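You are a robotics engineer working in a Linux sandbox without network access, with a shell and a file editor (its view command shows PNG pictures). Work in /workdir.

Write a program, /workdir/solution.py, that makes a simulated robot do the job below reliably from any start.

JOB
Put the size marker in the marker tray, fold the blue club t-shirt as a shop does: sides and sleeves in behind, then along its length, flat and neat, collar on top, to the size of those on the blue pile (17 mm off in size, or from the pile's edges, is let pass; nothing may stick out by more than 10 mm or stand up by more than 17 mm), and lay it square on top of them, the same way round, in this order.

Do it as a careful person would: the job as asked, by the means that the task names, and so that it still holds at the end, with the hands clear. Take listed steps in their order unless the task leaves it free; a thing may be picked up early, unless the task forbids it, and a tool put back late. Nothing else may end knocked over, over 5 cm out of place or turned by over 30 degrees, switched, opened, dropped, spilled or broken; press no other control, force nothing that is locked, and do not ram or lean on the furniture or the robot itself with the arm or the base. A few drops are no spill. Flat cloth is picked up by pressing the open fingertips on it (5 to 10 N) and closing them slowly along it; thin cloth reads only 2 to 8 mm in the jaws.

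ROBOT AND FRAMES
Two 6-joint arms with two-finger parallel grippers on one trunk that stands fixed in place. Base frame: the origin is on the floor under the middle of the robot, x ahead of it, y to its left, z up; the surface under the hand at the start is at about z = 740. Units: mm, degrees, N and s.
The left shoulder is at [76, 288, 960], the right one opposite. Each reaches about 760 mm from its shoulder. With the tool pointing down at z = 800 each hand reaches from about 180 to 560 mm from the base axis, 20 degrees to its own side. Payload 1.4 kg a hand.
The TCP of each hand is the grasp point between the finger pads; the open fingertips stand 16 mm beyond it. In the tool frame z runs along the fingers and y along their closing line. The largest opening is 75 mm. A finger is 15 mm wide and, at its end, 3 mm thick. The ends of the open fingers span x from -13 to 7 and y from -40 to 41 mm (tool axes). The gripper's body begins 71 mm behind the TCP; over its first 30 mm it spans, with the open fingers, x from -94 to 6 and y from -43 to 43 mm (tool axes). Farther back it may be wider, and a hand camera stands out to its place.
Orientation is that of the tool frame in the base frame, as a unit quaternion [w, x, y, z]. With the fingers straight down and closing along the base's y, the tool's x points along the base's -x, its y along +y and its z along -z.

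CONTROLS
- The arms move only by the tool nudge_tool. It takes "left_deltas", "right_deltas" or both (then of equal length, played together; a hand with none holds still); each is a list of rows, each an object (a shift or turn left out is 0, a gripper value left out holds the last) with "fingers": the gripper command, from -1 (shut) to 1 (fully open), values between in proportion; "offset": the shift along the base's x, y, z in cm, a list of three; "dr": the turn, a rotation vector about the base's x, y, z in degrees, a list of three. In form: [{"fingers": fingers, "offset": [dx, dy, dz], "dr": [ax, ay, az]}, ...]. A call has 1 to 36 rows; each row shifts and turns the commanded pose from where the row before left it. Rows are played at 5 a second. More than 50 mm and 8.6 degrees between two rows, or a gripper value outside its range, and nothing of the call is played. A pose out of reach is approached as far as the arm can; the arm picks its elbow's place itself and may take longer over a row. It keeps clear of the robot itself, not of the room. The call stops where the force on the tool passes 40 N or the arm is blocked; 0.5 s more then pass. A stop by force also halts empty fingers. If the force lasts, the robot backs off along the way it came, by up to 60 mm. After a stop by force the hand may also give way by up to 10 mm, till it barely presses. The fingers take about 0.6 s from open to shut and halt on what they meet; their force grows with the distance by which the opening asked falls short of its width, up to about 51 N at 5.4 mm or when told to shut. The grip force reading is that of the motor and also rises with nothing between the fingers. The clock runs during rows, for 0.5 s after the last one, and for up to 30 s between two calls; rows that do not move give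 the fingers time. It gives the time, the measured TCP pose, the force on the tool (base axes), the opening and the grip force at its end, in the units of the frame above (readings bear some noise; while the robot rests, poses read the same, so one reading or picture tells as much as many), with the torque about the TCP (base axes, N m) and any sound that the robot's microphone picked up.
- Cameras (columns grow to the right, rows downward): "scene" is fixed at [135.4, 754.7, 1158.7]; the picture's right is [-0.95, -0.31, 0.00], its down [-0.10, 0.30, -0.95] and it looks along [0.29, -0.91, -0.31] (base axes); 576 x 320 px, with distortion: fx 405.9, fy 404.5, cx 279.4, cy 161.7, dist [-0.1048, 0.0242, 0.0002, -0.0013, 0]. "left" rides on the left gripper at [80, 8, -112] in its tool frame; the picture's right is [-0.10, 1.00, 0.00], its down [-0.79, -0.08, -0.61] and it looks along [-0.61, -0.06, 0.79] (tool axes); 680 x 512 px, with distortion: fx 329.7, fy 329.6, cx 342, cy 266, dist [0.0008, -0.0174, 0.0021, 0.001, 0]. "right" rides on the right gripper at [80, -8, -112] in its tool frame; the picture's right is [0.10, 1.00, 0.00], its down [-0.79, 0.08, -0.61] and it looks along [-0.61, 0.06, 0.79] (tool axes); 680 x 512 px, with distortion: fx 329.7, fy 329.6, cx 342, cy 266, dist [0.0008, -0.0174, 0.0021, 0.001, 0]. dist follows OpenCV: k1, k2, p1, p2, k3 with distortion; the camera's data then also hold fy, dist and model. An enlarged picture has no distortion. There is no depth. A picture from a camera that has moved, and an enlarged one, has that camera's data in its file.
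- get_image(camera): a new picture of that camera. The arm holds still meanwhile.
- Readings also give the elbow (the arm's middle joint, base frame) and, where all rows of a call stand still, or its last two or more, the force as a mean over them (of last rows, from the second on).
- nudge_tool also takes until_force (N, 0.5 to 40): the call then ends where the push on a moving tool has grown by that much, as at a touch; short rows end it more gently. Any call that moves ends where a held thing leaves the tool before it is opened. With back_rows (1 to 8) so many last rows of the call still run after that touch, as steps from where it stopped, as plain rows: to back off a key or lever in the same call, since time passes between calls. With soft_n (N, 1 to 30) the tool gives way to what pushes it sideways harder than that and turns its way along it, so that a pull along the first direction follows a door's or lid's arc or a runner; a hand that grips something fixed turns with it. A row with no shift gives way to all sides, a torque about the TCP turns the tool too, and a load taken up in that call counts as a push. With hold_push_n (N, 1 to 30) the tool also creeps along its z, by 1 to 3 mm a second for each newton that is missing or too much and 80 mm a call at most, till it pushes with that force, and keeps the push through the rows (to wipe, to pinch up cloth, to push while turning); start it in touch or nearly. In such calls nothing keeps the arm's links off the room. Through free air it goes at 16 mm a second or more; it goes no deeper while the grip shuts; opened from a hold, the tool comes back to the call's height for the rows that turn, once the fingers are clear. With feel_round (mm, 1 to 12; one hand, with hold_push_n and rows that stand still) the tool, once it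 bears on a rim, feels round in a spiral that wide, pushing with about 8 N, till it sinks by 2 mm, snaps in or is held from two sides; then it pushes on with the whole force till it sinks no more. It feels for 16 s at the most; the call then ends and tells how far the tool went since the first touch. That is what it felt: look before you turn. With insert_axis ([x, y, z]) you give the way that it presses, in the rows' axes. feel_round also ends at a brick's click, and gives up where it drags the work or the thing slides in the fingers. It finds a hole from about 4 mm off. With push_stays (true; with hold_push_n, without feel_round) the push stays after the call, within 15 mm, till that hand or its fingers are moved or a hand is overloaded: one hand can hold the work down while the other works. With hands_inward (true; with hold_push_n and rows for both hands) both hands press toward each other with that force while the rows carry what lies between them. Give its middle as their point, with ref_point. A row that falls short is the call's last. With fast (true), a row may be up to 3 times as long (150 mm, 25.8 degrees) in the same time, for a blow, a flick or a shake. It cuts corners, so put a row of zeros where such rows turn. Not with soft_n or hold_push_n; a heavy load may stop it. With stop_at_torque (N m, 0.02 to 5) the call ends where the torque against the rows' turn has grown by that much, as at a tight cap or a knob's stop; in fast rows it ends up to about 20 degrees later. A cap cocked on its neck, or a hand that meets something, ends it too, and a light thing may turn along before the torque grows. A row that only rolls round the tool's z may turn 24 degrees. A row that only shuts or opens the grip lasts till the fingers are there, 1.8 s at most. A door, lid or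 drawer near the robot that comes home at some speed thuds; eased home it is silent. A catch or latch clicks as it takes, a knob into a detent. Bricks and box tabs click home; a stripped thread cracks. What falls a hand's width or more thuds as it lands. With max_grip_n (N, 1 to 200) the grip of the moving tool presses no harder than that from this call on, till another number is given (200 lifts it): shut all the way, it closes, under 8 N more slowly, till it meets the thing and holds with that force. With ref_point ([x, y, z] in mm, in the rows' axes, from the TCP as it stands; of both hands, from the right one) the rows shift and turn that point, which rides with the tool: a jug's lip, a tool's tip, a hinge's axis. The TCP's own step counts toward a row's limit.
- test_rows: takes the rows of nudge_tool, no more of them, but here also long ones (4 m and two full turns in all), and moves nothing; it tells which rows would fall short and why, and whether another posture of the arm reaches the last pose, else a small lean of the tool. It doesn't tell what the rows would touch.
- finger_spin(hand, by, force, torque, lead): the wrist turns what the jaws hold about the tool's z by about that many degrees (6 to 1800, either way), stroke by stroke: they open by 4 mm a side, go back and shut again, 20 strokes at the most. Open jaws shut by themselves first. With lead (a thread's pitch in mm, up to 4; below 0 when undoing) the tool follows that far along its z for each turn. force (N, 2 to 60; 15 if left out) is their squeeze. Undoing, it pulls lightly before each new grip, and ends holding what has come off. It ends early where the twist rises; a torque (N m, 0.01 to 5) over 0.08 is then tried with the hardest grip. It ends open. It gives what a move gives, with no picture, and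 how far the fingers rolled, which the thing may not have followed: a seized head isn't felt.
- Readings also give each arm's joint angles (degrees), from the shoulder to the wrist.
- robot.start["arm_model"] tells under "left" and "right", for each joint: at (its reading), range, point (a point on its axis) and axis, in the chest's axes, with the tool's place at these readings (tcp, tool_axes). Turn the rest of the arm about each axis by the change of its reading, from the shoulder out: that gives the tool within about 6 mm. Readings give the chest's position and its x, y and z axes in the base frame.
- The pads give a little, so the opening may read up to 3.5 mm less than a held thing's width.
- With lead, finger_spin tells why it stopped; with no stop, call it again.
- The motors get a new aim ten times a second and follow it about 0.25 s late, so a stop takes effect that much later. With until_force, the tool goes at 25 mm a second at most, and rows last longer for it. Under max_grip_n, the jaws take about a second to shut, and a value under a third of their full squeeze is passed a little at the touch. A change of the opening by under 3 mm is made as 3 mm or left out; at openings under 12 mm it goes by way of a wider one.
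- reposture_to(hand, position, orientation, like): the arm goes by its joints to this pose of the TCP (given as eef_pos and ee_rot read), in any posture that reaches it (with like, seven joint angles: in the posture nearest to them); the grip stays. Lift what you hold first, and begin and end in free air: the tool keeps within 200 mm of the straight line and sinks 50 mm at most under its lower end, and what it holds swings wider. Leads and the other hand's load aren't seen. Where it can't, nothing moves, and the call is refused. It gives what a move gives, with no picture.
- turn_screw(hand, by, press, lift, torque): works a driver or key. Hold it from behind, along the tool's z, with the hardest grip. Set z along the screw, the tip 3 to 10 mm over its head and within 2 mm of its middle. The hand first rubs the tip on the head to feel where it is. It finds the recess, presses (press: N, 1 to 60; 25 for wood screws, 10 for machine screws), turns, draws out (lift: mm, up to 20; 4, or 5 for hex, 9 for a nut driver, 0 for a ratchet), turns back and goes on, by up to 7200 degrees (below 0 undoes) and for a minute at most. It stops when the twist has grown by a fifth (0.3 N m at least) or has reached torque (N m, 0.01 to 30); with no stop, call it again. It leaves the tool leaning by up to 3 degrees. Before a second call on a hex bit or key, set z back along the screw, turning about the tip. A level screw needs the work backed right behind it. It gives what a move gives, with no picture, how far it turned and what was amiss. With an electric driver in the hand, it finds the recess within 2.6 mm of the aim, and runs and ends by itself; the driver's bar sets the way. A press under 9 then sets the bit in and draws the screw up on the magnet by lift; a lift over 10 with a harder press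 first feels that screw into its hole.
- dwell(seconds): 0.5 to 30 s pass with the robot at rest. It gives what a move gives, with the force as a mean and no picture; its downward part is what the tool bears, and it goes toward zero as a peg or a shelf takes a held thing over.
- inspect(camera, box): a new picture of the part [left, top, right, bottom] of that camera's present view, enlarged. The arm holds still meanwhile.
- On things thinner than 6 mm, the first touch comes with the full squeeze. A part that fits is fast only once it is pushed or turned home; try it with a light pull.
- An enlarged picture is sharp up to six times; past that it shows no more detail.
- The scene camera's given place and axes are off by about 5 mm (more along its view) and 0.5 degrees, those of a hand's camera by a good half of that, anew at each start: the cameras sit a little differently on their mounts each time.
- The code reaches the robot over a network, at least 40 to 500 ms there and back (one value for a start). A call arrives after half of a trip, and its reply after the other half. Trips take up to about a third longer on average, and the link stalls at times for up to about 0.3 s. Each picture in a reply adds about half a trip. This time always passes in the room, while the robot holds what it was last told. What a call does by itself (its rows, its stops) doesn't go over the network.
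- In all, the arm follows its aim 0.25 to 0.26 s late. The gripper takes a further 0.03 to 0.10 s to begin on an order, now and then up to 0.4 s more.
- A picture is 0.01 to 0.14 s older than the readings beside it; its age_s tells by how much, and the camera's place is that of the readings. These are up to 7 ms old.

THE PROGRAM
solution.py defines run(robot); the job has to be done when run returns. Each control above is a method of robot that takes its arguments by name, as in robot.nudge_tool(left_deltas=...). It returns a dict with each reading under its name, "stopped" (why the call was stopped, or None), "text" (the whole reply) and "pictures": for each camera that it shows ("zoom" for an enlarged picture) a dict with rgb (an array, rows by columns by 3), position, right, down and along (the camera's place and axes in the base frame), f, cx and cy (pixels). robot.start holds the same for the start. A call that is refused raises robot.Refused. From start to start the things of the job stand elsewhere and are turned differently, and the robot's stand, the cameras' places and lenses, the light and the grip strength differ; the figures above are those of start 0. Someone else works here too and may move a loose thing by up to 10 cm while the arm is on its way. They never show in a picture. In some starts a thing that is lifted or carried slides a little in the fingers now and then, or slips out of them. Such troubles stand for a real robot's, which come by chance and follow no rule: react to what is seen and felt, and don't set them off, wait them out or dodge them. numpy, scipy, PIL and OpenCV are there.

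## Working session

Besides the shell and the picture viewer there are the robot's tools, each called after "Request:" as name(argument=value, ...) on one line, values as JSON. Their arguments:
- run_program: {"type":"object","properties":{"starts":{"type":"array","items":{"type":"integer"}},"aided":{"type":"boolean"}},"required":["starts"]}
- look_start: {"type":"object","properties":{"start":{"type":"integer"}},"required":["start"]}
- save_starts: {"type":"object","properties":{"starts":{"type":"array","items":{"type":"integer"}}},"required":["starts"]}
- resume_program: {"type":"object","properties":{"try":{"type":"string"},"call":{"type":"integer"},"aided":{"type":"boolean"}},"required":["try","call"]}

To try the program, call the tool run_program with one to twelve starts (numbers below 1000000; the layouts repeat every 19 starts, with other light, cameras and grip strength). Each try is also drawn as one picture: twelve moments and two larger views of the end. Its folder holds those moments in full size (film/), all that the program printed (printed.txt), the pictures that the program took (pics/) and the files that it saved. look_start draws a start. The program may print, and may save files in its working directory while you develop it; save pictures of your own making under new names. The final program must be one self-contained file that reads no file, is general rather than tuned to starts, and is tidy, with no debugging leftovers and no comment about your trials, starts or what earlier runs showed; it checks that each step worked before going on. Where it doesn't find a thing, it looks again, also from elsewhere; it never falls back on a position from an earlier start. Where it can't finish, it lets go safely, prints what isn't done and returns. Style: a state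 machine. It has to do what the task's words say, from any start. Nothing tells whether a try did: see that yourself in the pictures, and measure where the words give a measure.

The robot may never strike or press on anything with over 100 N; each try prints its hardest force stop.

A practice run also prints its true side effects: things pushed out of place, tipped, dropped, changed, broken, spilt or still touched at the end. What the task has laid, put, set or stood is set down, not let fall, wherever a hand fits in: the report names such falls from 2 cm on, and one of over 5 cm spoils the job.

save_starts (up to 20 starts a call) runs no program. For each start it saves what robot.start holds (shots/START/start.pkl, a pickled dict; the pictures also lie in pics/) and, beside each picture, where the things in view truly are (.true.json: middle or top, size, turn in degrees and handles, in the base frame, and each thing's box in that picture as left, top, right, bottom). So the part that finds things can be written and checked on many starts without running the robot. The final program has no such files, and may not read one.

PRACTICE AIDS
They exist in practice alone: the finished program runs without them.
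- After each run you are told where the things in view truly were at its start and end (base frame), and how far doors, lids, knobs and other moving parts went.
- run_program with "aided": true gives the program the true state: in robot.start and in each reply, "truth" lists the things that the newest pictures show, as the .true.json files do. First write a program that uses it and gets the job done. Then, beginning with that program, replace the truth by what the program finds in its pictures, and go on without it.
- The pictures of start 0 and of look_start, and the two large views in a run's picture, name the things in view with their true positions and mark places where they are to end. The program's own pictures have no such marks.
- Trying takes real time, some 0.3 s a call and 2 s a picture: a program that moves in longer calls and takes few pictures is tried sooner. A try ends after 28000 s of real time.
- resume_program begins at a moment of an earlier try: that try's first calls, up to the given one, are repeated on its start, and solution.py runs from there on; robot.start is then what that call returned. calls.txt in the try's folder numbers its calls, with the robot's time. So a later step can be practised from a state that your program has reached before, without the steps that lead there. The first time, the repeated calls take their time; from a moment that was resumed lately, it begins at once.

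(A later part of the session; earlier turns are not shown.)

```bash
cd /workdir && ls && wc -l core.py part2.py devkit.py ops2.py e11.py && cat core.py
```

```text
cal1.py
cal2.py
cal3.py
cal4.py
cal5.py
core.py
crop.py
dev.py
devkit.py
e1.py
e10.py
e11.py
e2.py
e3.py
e4.py
e5.py
e6.py
e7.py
e8.py
e9.py
fake.py
kin.py
lib0.py
mk.sh
ops1.py
ops2.py
part2.py
pics
runs
sheet.py
shots
show.sh
solution.py
start0
t1.py
t10.py
t11.py
t2.py
t3.py
t4.py
t5.py
t6.py
t7.py
t8.py
t9.py
tmp
vis.py
  503 core.py
   91 part2.py
  108 devkit.py
   92 ops2.py
   22 e11.py
  816 total
from collections import namedtuple

import cv2
import numpy as np
from scipy.ndimage import map_coordinates
from scipy.spatial import cKDTree
from scipy.spatial.transform import Rotation

UP = np.array([0.0, 0.0, 1.0])
HANDS = ("left", "right")
TABLE_Z = 740.0
CLOTH_Z = 743.0

# Half the outline of the shirt lying flat, as (toward the collar, to the left) from its middle, and its printed disc.
HEM = -226.0
HALF_OUTLINE = np.array([(HEM, 0), (HEM, 166.5), (38, 166.6), (22.6, 203.7), (113.4, 260.9), (124.5, 252.9),
                         (157.2, 197.3), (181, 153.1), (203.4, 96.9), (214.9, 68.2), (227.3, 54.2),
                         (216.1, 36.1), (210.9, 0)])
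OUTLINE = np.vstack([HALF_OUTLINE, (HALF_OUTLINE * [1, -1])[-2:0:-1]])
DISC_ALONG, DISC_RADIUS = 83.8, 42.3


class Trouble(Exception):
    """A step that could not be done."""


# ---------------------------------------------------------------- geometry

Pose = namedtuple("Pose", "tip axes")  # the point between the fingertips, and the tool's axes as columns
TIP = np.array([-2.0, 0.0, 16.0])      # that point in the tool frame


def cross(a, b):
    return np.array([a[1] * b[2] - a[2] * b[1], a[2] * b[0] - a[0] * b[2], a[0] * b[1] - a[1] * b[0]])


def turn(degrees):
    return cv2.Rodrigues(np.radians(np.asarray(degrees, float)))[0]


def turn_between(first, second):
    return np.degrees(Rotation.from_matrix(second @ first.T).as_rotvec())


def toward(degrees):
    return np.array([np.cos(np.radians(degrees)), np.sin(np.radians(degrees)), 0.0])


def bearing(vector):
    return np.degrees(np.arctan2(vector[1], vector[0]))


def wrapped(degrees):
    return (degrees + 180) % 360 - 180


def tool_axes(facing, lean=0.0, heading=0.0):
    """Fingers down and closing across `facing`, then leant so that they point out toward `heading`."""
    return turn(lean * toward(heading - 90)) @ turn(facing * UP) @ np.diag([-1.0, 1.0, -1.0])


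def blend(first, second, share):
    return Pose(first.tip + share * (second.tip - first.tip),
                turn(share * turn_between(first.axes, second.axes)) @ first.axes)


class Frame(namedtuple("Frame", "x y yaw")):
    """A place and a heading on the table."""

    def at(self, along, across, z=CLOTH_Z):
        return np.array([self.x, self.y, z]) + along * toward(self.yaw) + across * toward(self.yaw + 90)

    def moved(self, along, across=0.0, yaw=0.0):
        return Frame(*self.at(along, across)[:2], self.yaw + yaw)

    def local(self, points):
        return (np.asarray(points)[..., :2] - [self.x, self.y]) @ turn(self.yaw * UP)[:2, :2]

    def world(self, points):
        return np.asarray(points) @ turn(self.yaw * UP)[:2, :2].T + [self.x, self.y]


# ---------------------------------------------------------------- the arms

class Arm:
    """Kinematics of one arm, with a model of how its true pose differs from its readings."""

    UPPER, FORE, WRIST, HAND, SIDE, ELBOW_BEND = 264.0, 252.24, 74.0, 166.3, 44.0, 13.76
    LIMITS = np.array([(-88, 118), (5, 158), (-88, 88), (2, 178), (-118, 118)])
    SAG, PLAY = np.array([0.04, -0.02, 0.37, 0.65]), np.array([0.0, 0.0, 0.12, 0.15])
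    PIVOT = np.array([400.0, 0.0, 800.0])
    # Errors: six joint zeros, shift and turn of the mount, shift and turn of the hand camera.
    USUAL = np.array([0, 0, 0, 0, 0, 0, 4, 0, 4, 0, -1.1, 0, 0, 0, 0, 0, 0, 0.0])
    SPREAD = np.array([0.4, 0.7, 1, 4, 2.5, 3, 12, 5, 5, 0.35, 0.5, 0.35, 2.8, 2, 4, 0.3, 0.3, 0.2])
    # Balls that cover the gripper and its camera: x, y, z in the tool frame, radius.
    BALLS = np.array([(80, 0, -112, 20), (40, 0, -125, 12), (-8, 28, -82, 20), (-8, -28, -82, 20),
                      (-80, 28, -86, 18), (-80, -28, -86, 18), (-44, 28, -86, 18), (-44, -28, -86, 18),
                      (-80, 0, -86, 18), (-45, 0, -50, 22), (-18, 0, -25, 18), (-3, 0, 6, 10)], float)

    def __init__(self, base):
        self.base = np.array(base, float)
        self.errors = self.USUAL.copy()

    def chain(self, joints):
        """Shoulder, elbow, both wrist points, the arm plane's normal, the wrist's yaw axis and the tool's pose."""
        swing, shoulder, elbow, pitch, yaw, roll = np.radians(joints)
        out = np.array([np.cos(swing), np.sin(swing), 0.0])
        normal = cross(UP, out)
        upper, fore, link = (np.sin(a) * out + np.cos(a) * UP for a in (
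            shoulder, shoulder + np.pi - elbow - np.radians(self.ELBOW_BEND), shoulder + np.pi - elbow + pitch))
        points = self.base + np.cumsum([20 * out, self.UPPER * upper, self.FORE * fore, self.WRIST * link], axis=0)
        pivot = cross(normal, link)
        z = np.sin(yaw) * link - np.cos(yaw) * normal
        x = np.cos(roll) * pivot + np.sin(roll) * cross(z, pivot)
        axes = np.array([x, cross(z, x), z]).T
        return points, normal, pivot, Pose(points[3] + self.HAND * z + self.SIDE * x + axes @ TIP, axes)

    def joints(self, pose):
        """Joint angles for a pose as read, and the degrees to spare at the tightest joint."""
        x, _, z = pose.axes.T
        wrist = pose.tip - pose.axes @ TIP - self.HAND * z - self.SIDE * x - self.base
        swing = np.arctan2(wrist[1], wrist[0])
        out = np.array([np.cos(swing), np.sin(swing), 0.0])
        normal = cross(UP, out)
        dip = np.arctan2(-z[2], z @ out)
        link = np.cos(dip) * out - np.sin(dip) * UP
        radius, height = (wrist - self.WRIST * link) @ out - 20, wrist[2] - self.WRIST * link[2]
        wanted = np.hypot(radius, height)
        span = np.clip(wanted, 30, self.UPPER + self.FORE - 0.01)
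        elbow = np.degrees(np.arccos((self.UPPER ** 2 + self.FORE ** 2 - span ** 2) / (2 * self.UPPER * self.FORE)))
        shoulder = np.degrees(np.arctan2(radius, height)
                              - np.arccos((self.UPPER ** 2 + span ** 2 - self.FORE ** 2) / (2 * self.UPPER * span)))
        elbow -= self.ELBOW_BEND
        pivot = cross(normal, link)
        joints = np.array([np.degrees(swing), shoulder, elbow, np.degrees(dip) - shoulder + elbow - 90,
                           90 + np.degrees(np.arcsin(np.clip(z @ normal, -1, 1))),
                           np.degrees(np.arctan2(cross(pivot, x) @ z, pivot @ x))])
        spare = np.minimum(joints[1:] - self.LIMITS[:, 0], self.LIMITS[:, 1] - joints[1:]).min()
        return joints, spare - abs(wanted - span)

    def droop(self, joints):
        """Degrees by which the joints give under the arm's own weight."""
        points, normal, pivot, pose = self.chain(joints)
        centres = np.vstack([(points[:3] + points[1:]) / 2, points[3] + 50 * pose.axes[:, 2]])
        weights = np.array([1.4, 1.0, 0.47, 1.2]) * 9.81e-3
        torques = np.array([cross(weights[i:] @ (centres[i:] - points[i]), -UP) @ axis
                            for i, axis in enumerate((normal, -normal, normal, -pivot))])
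        return np.r_[0, self.SAG * torques + self.PLAY * np.tanh(torques / 0.1), 0]

    def placed(self, bent_joints, errors):
        pose, mount = self.chain(bent_joints + errors[:6])[3], turn(errors[9:12])
        return Pose(mount @ (pose.tip - self.PIVOT) + self.PIVOT + errors[6:9], mount @ pose.axes)

    def true_pose(self, reading):
        joints = self.joints(reading)[0]
        return self.placed(joints + self.droop(joints), self.errors)

    def solve(self, pose):
        """Joint readings at which the tool truly has this pose, and the degrees to spare."""
        back = turn(-self.errors[9:12])
        joints, spare = self.joints(Pose(back @ (pose.tip - self.PIVOT - self.errors[6:9]) + self.PIVOT,
                                         back @ pose.axes))
        joints = joints - self.errors[:6] - self.droop(joints)
        return joints, min(spare, (joints[1:] - self.LIMITS[:, 0]).min(), (self.LIMITS[:, 1] - joints[1:]).min())

    def reading_for(self, pose):
        return self.chain(self.solve(pose)[0])[3]

    def balls(self, pose):
        """Balls (x, y, z, radius) that cover the whole arm."""
        joints = self.joints(pose)[0]
        (shoulder, elbow, knuckle, wrist), _, pivot, _ = self.chain(joints)
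        slope = np.radians(joints[1] - joints[2] + 90)
        crank = elbow + 60 * (np.sin(slope) * toward(joints[0]) + np.cos(slope) * UP)
        links = [(shoulder, elbow, 42, 7), (elbow, crank, 50, 2), (crank, knuckle, 38, 7), (knuckle, wrist, 42, 2),
                 (wrist + 45 * pivot, wrist + 70 * pivot, 42, 2), (wrist, wrist + 70 * pose.axes[:, 2], 34, 3)]
        hand = np.c_[pose.tip + (self.BALLS[:, :3] - TIP) @ pose.axes.T, self.BALLS[:, 3]]
        return np.vstack([np.c_[np.linspace(a, b, n), np.full(n, radius)] for a, b, radius, n in links] + [hand])

    def reaching(self, tip, facing, least=0.0, heading=None, spare=6.0):
        """The most upright pose with the fingertips at `tip` that the arm can take."""
        heading = bearing(tip - self.base) if heading is None else heading
        poses = (Pose(np.array(tip, float), tool_axes(facing, lean, heading)) for lean in np.arange(least, 91, 2.0))
        best = (-np.inf, None)
        for pose in poses:
            margin = self.solve(pose)[1]
            if margin >= spare:
                return pose
            best = max(best, (margin, pose), key=lambda item: item[0])
        return best[1]


def gap_between(first, second):
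    distances = np.linalg.norm(first[:, None, :3] - second[None, :, :3], axis=2)
    return (distances - first[:, None, 3] - second[None, :, 3]).min()


def gap_to_stand(balls):
    """Clearance from the shelf that carries the arms."""
< truncated lines 282-301 >
...    self.clear = np.ones(self.red.shape, np.uint8)
        for points in hidden or []:
            cv2.fillConvexPoly(self.clear, cv2.convexHull(self.project(points, np.inf).astype(np.int32)), 0)
        self.clear = cv2.erode(self.clear, np.ones((17, 17), np.uint8))

    def project(self, points, widest=2.2):
        x, y, z = np.moveaxis((np.asarray(points, float) - self.centre) @ self.axes, -1, 0)
        x, y = x / np.maximum(z, 1), y / np.maximum(z, 1)
        square = np.minimum(x * x + y * y, 2.2)
        outside = (z <= 1) | (x * x + y * y > widest)
        k1, k2, p1, p2, k3 = self.distortion
        radial = 1 + square * (k1 + square * (k2 + square * k3))
        x, y = (x * radial + 2 * p1 * x * y + p2 * (square + 2 * x * x),
                y * radial + 2 * p2 * x * y + p1 * (square + 2 * y * y))
        pixels = np.stack([x, y], -1) * np.diag(self.lens)[:2] + self.lens[:2, 2]
        pixels[outside] = -1e4
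        return pixels

    def rays(self, pixels):
        flat = cv2.undistortPoints(np.asarray(pixels, float).reshape(-1, 1, 2), self.lens, self.distortion)[:, 0]
        return np.c_[flat, np.ones(len(flat))]

    def on_plane(self, pixels, z):
        return hit_plane(self.centre, self.rays(pixels) @ self.axes.T, z)

    def sample(self, image, points):
        """The values of an image at a grid of points in the room; 0 outside the picture."""
        pixels = self.project(points).astype(np.float32)
        return cv2.remap(image, pixels[..., 0], pixels[..., 1], cv2.INTER_LINEAR)

    def cloth_or_table(self, points):
        """1 where a point shows blue cloth, -1 where it shows wood, 0 where it shows neither."""
        kind = (self.blueness > 0.16).astype(np.float32) - (self.blueness < -0.16)
        return self.sample(kind * self.clear, points)

    def cloth_edges(self):
        """Pixels where blue cloth borders on wood or yellow print, and the directions out of the cloth there."""
        mask = cv2.morphologyEx((self.blueness > 0.1).astype(np.uint8), cv2.MORPH_OPEN, np.ones((3, 3)))
        contours = [c[:, 0].astype(float) for c in cv2.findContours(mask, cv2.RETR_LIST, cv2.CHAIN_APPROX_NONE)[0]
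                    if len(c) >= 60]
        if not contours:
            return np.zeros((0, 2)), np.zeros((0, 2))
        pixels = np.vstack([c[::2] for c in contours])
        normals = np.vstack([(np.roll(c, -3, 0) - np.roll(c, 3, 0))[::2, ::-1] * [-1, 1] for c in contours])
        normals /= np.linalg.norm(normals, axis=1)[:, None] + 1e-9
        across = (pixels[:, None] + np.arange(-5, 5.1, 0.5)[:, None] * normals[:, None])[..., ::-1].transpose(2, 0, 1)
        blueness, red = (map_coordinates(image, across, order=1, mode="nearest") for image in (self.blueness, self.red))
        good = ((blueness[:, 0] > 0.18) & (blueness[:, -1] < -0.14) & (red[:, -1] > 1.4 * red[:, 0])
                & (map_coordinates(self.clear, across, order=0).min(axis=1) > 0))
        outside = np.clip((red - red[:, :1]) / (red[:, -1:] - red[:, :1] + 1e-6), 0, 1).sum(axis=1)
        return (pixels + (5.25 - 0.5 * outside)[:, None] * normals)[good], normals[good]


def edges_on(view, z):
    """The cloth's edges in a view as points at height z, with their outward normals."""
    pixels, normals = view.cloth_edges()
    if not len(pixels):
        return np.zeros((0, 2)), np.zeros((0, 2))
    points = view.on_plane(pixels, z)[:, :2]
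    along = view.on_plane(pixels + normals[:, ::-1] * [1, -1], z)[:, :2] - points
    normals = along[:, ::-1] * [1, -1]
    return points, normals / (np.linalg.norm(normals, axis=1)[:, None] + 1e-9)


def hit_plane(centre, directions, z):
    return centre + directions * ((z - centre[2]) / np.minimum(directions[:, 2], -1e-3))[:, None]


def grid_on(frame, along, across, z):
    """Points of a level grid: rows run along the frame, columns across it."""
    flat = frame.world(np.stack(np.meshgrid(along, across, indexing="ij"), -1))
    return np.dstack([flat, np.full(flat.shape[:2], z)])


def gripper_hulls(opening):
    """Convex parts of the gripper that its own camera sees, in the tool frame."""
    half = opening / 2
    finger = np.array([(4, half, 16), (4, half + 3, 16), (-8, half, 16), (10, half + 24, -66), (10, half, -66),
                       (8, half + 16, -45), (-40, half, -10), (-90, half, -66), (-20, half + 24, -75)])
    body = np.array([(x, y, z) for x in (14, -60) for y in (-46, 46) for z in (-66, -90)], float)
    return [finger, finger * [1, -1, 1], body]


# ---------------------------------------------------------------- the flat shirt as a measure

Shirt = namedtuple("Shirt", "frame folds")  # each fold: the bearing of its outward normal, its distance from the middle


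def visible_edges(folds=()):
    """Points on the edges that the shirt shows from above, their outward normals, and the fold they lie on or -1."""
    corners = [(corner, -1) for corner in OUTLINE]
    for index, (angle, distance) in enumerate(folds):
        kept = []
        for (start, owner), (end, _) in zip(corners, corners[1:] + corners[:1]):
            before, after = start @ toward(angle)[:2] - distance, end @ toward(angle)[:2] - distance
            if before <= 0:
                kept.append((start, owner))
            if (before <= 0) != (after <= 0):
                kept.append((start + before / (before - after) * (end - start), index if before <= 0 else owner))
        corners = kept
    ring = np.array([toward(angle)[:2] for angle in range(0, 360, 2)])
    points, normals, owners = [[DISC_ALONG, 0] + DISC_RADIUS * ring], [-ring], [np.full(len(ring), -1)]
    for (start, owner), (end, _) in zip(corners, corners[1:] + corners[:1]):
        length = np.linalg.norm(end - start) + 1e-9
        shares = np.arange(0.75, length, 1.5) / length
        points.append(start + shares[:, None] * (end - start))
        normals.append(np.tile((end - start)[::-1] * [-1, 1] / length, (len(shares), 1)))
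        owners.append(np.full(len(shares), owner))
    return np.vstack(points), np.vstack(normals), np.concatenate(owners)


EDGE_POINTS, EDGE_NORMALS, _ = visible_edges()
EDGE_TREE = cKDTree(EDGE_POINTS)


def match_shirt(views, cell=8.0):
    """Where the flat shirt best explains the blue and the wood in these views, and how much of it does."""
    xs, ys = np.arange(0, 1100, cell), np.arange(-800, 800, cell)
    grid = grid_on(Frame(0, 0, 0), xs, ys, CLOTH_Z)
    seen = np.clip(sum(view.cloth_or_table(grid) for view in views), -1, 1)
    half = int(340 / cell)
    best = (-np.inf, None)
    for yaw in range(-180, 180, 5):
        shape = np.zeros((2 * half + 1,) * 2, np.uint8)
        cv2.fillPoly(shape, [np.round(Frame(0, 0, yaw).world(OUTLINE)[:, ::-1] / cell + half).astype(int)], 1)
        kernel = 2.0 * shape - cv2.dilate(shape, cv2.getStructuringElement(cv2.MORPH_ELLIPSE, (11, 11)))
        score = cv2.filter2D(seen, -1, kernel / np.abs(kernel).sum(), borderType=cv2.BORDER_CONSTANT)
        row, column = np.unravel_index(score.argmax(), score.shape)
        if score[row, column] > best[0]:
            best = (score[row, column], Frame(xs[row], ys[column], yaw))
    return best[1], best[0]


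Fix = namedtuple("Fix", "centre axes weights share")


def fix_camera(view, shirt):
    """The camera's pose in the shirt's frame, from the outline, with weights that tell how well each part is known."""
    pixels, normals = view.cloth_edges()
    if len(pixels) < 150:
        return None
    rays = [view.rays(pixels + step) for step in ((0, 0), (1, 0), (0, 1), normals)]
    start_centre, start_axes = np.r_[shirt.local(view.centre), view.centre[2]], turn(-shirt.yaw * UP) @ view.axes

    def cast(change, directions):
        return hit_plane(start_centre + change[:3], directions @ (turn(change[3:] / 5) @ start_axes).T, CLOTH_Z)[:, :2]

    change = np.zeros(6)
    for reach in (40, 30, 20, 14, 10, 7, 5, 4, 3, 2, 1.5, 1, 1):
        points, beside, below, outward = (cast(change, directions) for directions in rays)
        distance, nearest = EDGE_TREE.query(points)
        normal = EDGE_NORMALS[nearest]
        per_pixel = np.hypot(((beside - points) * normal).sum(1), ((below - points) * normal).sum(1)) + 1e-6
        miss = ((points - EDGE_POINTS[nearest]) * normal).sum(1) / per_pixel
        far = np.maximum(np.abs(miss), (distance - 2) / per_pixel / 2)
        weight = (distance < 120) * (np.abs(((outward - points) * normal).sum(1)) > 0.7 * per_pixel)
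        weight = weight / (1 + (far / reach) ** 2) ** 2
        slopes = np.stack([((cast(change + step, rays[0]) - points) * normal).sum(1) / per_pixel / 0.1
                           for step in 0.1 * np.eye(6)], 1)
        information = slopes.T @ (slopes * weight[:, None])
        damping = np.eye(6) * 3 * (reach / 22) ** 2
        change -= np.linalg.solve(information + damping, slopes.T @ (weight * miss) + damping @ change)
    if (far < 1.5).sum() < 150:
        return None
    doubt = 6 * np.linalg.inv(information + 1e-6 * np.eye(6)) + 0.25 * np.eye(6)
    return Fix(start_centre + change[:3], turn(change[3:] / 5) @ start_axes,
               np.linalg.cholesky(np.linalg.inv(doubt)).T, (far < 1.5).mean())


def least_squares(residuals, start, rounds=6, step=0.01):
    """Gauss-Newton on residuals(x), which gives robustly weighted groups and a plain prior."""
    x = np.array(start, float)
    for done in range(rounds):
        groups, prior = residuals(x)
        size = np.sqrt((groups ** 2).mean(axis=1))
        weight = 1 / np.sqrt(1 + (size / (2 * max(np.median(size), 1))) ** 4)[:, None] if done else 1.0
        now = np.r_[(groups * weight).ravel(), prior]
        slopes = np.stack([(np.r_[(g * weight).ravel(), p] - now) / step
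                           for g, p in (residuals(x + d) for d in step * np.eye(len(x)))], 1)
        x -= np.linalg.lstsq(slopes, now, rcond=None)[0]
    return x, np.sqrt((residuals(x)[0] ** 2).mean(axis=1))


# ---------------------------------------------------------------- the robot

class Rig:
    """Moves the hands to true poses and takes pictures with true camera poses."""

    def __init__(self, robot):
        self.robot, self.state = robot, robot.start
        self.arms = {"left": Arm((60, 300, 960)), "right": Arm((60, -300, 960))}

    def reading(self, hand):
        w, x, y, z = self.state[hand + "_ee_rot"]
        axes = Rotation.from_quat([x, y, z, w]).as_matrix()
        return Pose(np.array(self.state[hand + "_eef_pos"], float) + axes @ TIP, axes)

    def pose(self, hand):
        return self.arms[hand].true_pose(self.reading(hand))

    def opening(self, hand):
        return self.state[hand + "_gripper_width"]

    def play(self, rows, **options):
        """Plays rows for one or both hands; tells whether they all ran."""
        for first in range(0, len(next(iter(rows.values()))), 36):
            self.state = self.robot.nudge_tool(
                **{hand + "_deltas": rows[hand][first:first + 36] for hand in rows}, **options)
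            if self.state["stopped"]:
                return False
        return True

    def rows_along(self, ways, step):
        """Rows that take each hand through its list of true poses, side by side."""
        rows = {hand: [] for hand in ways}
        at = {hand: self.pose(hand) for hand in ways}
        read = {hand: self.reading(hand) for hand in ways}
        for goals in zip(*ways.values()):
            goals = dict(zip(ways, goals))
            count = int(max(max(np.linalg.norm(goals[hand].tip - at[hand].tip) / step,
                                np.linalg.norm(turn_between(at[hand].axes, goals[hand].axes)) / 7)
                            for hand in ways)) + 1
            for hand in ways:
                for share in np.arange(1, count + 1) / count:
                    then = self.arms[hand].reading_for(blend(at[hand], goals[hand], share))
                    shift = (then.tip - then.axes @ TIP) - (read[hand].tip - read[hand].axes @ TIP)
                    twist = turn_between(read[hand].axes, then.axes)
                    cut = min(1.0, 49 / (np.linalg.norm(shift) + 1e-9), 8.5 / (np.linalg.norm(twist) + 1e-9))
                    rows[hand].append({"offset": list(cut * shift / 10), "dr": list(cut * twist)})
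                    read[hand] = blend(read[hand], then, cut)
            at = goals
        return rows

    def move(self, ways, step=40.0, openings=None, **options):
        ways = {hand: way if isinstance(way, list) else [way] for hand, way in ways.items()}
        rows = self.rows_along(ways, step)
        for hand, opening in (openings or {}).items():
            rows[hand][0]["fingers"] = finger_command(opening)
        return self.play(rows, **options)

    def settle(self, goals, within=1.5):
        for _ in range(3):
            off = {hand: goal for hand, goal in goals.items() if np.linalg.norm(goal.tip - self.pose(hand).tip) > within}
            if not off:
                return
            self.move(off)

    def look(self, camera):
        picture = self.robot.get_image(camera=camera)["pictures"][camera]
        return View(picture) if camera == "scene" else self.hand_view(camera, picture)

    def hand_view(self, hand, picture):
        reading, arm = self.reading(hand), self.arms[hand]
        view = View(picture, [reading.tip + (hull - TIP) @ reading.axes.T for hull in gripper_hulls(self.opening(hand))])
        joints = arm.joints(reading)[0]
        view.hand, view.joints = hand, joints + arm.droop(joints)
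        view.mount = reading.axes.T @ (view.centre - reading.tip), reading.axes.T @ view.axes
        view.centre, view.axes = self.camera(view, arm.errors)
        return view

    def camera(self, view, errors):
        pose = self.arms[view.hand].placed(view.joints, errors)
        return pose.tip + pose.axes @ (view.mount[0] + errors[12:15]), pose.axes @ turn(errors[15:18]) @ view.mount[1]

    def calibrate(self, sightings, shirt):
        """Fits both arms' errors and the shirt's place to (view, fix) pairs; gives the place and each pair's misfit."""
        usual, spread = np.tile(Arm.USUAL, 2), np.tile(Arm.SPREAD, 2)

        def residuals(x):
            frame, errors = Frame(*x[:3]), dict(zip(HANDS, x[3:].reshape(2, -1)))
            back, groups = turn(-frame.yaw * UP), []
            for view, fix in sightings:
                centre, axes = self.camera(view, errors[view.hand])
                twist = np.degrees(cv2.Rodrigues(fix.axes @ (back @ axes).T)[0].ravel())
                groups.append(fix.weights @ np.r_[fix.centre - np.r_[frame.local(centre), centre[2]], 5 * twist])
            return np.array(groups), (x[3:] - usual) / spread

        x, misfit = least_squares(residuals, np.r_[shirt, self.arms["left"].errors, self.arms["right"].errors])
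        for hand, errors in zip(HANDS, x[3:].reshape(2, -1)):
            self.arms[hand].errors = errors
        return Frame(*x[:3]), misfit


def finger_command(opening):
    return float(np.clip(opening / 37.5 - 1, -1, 1))
```

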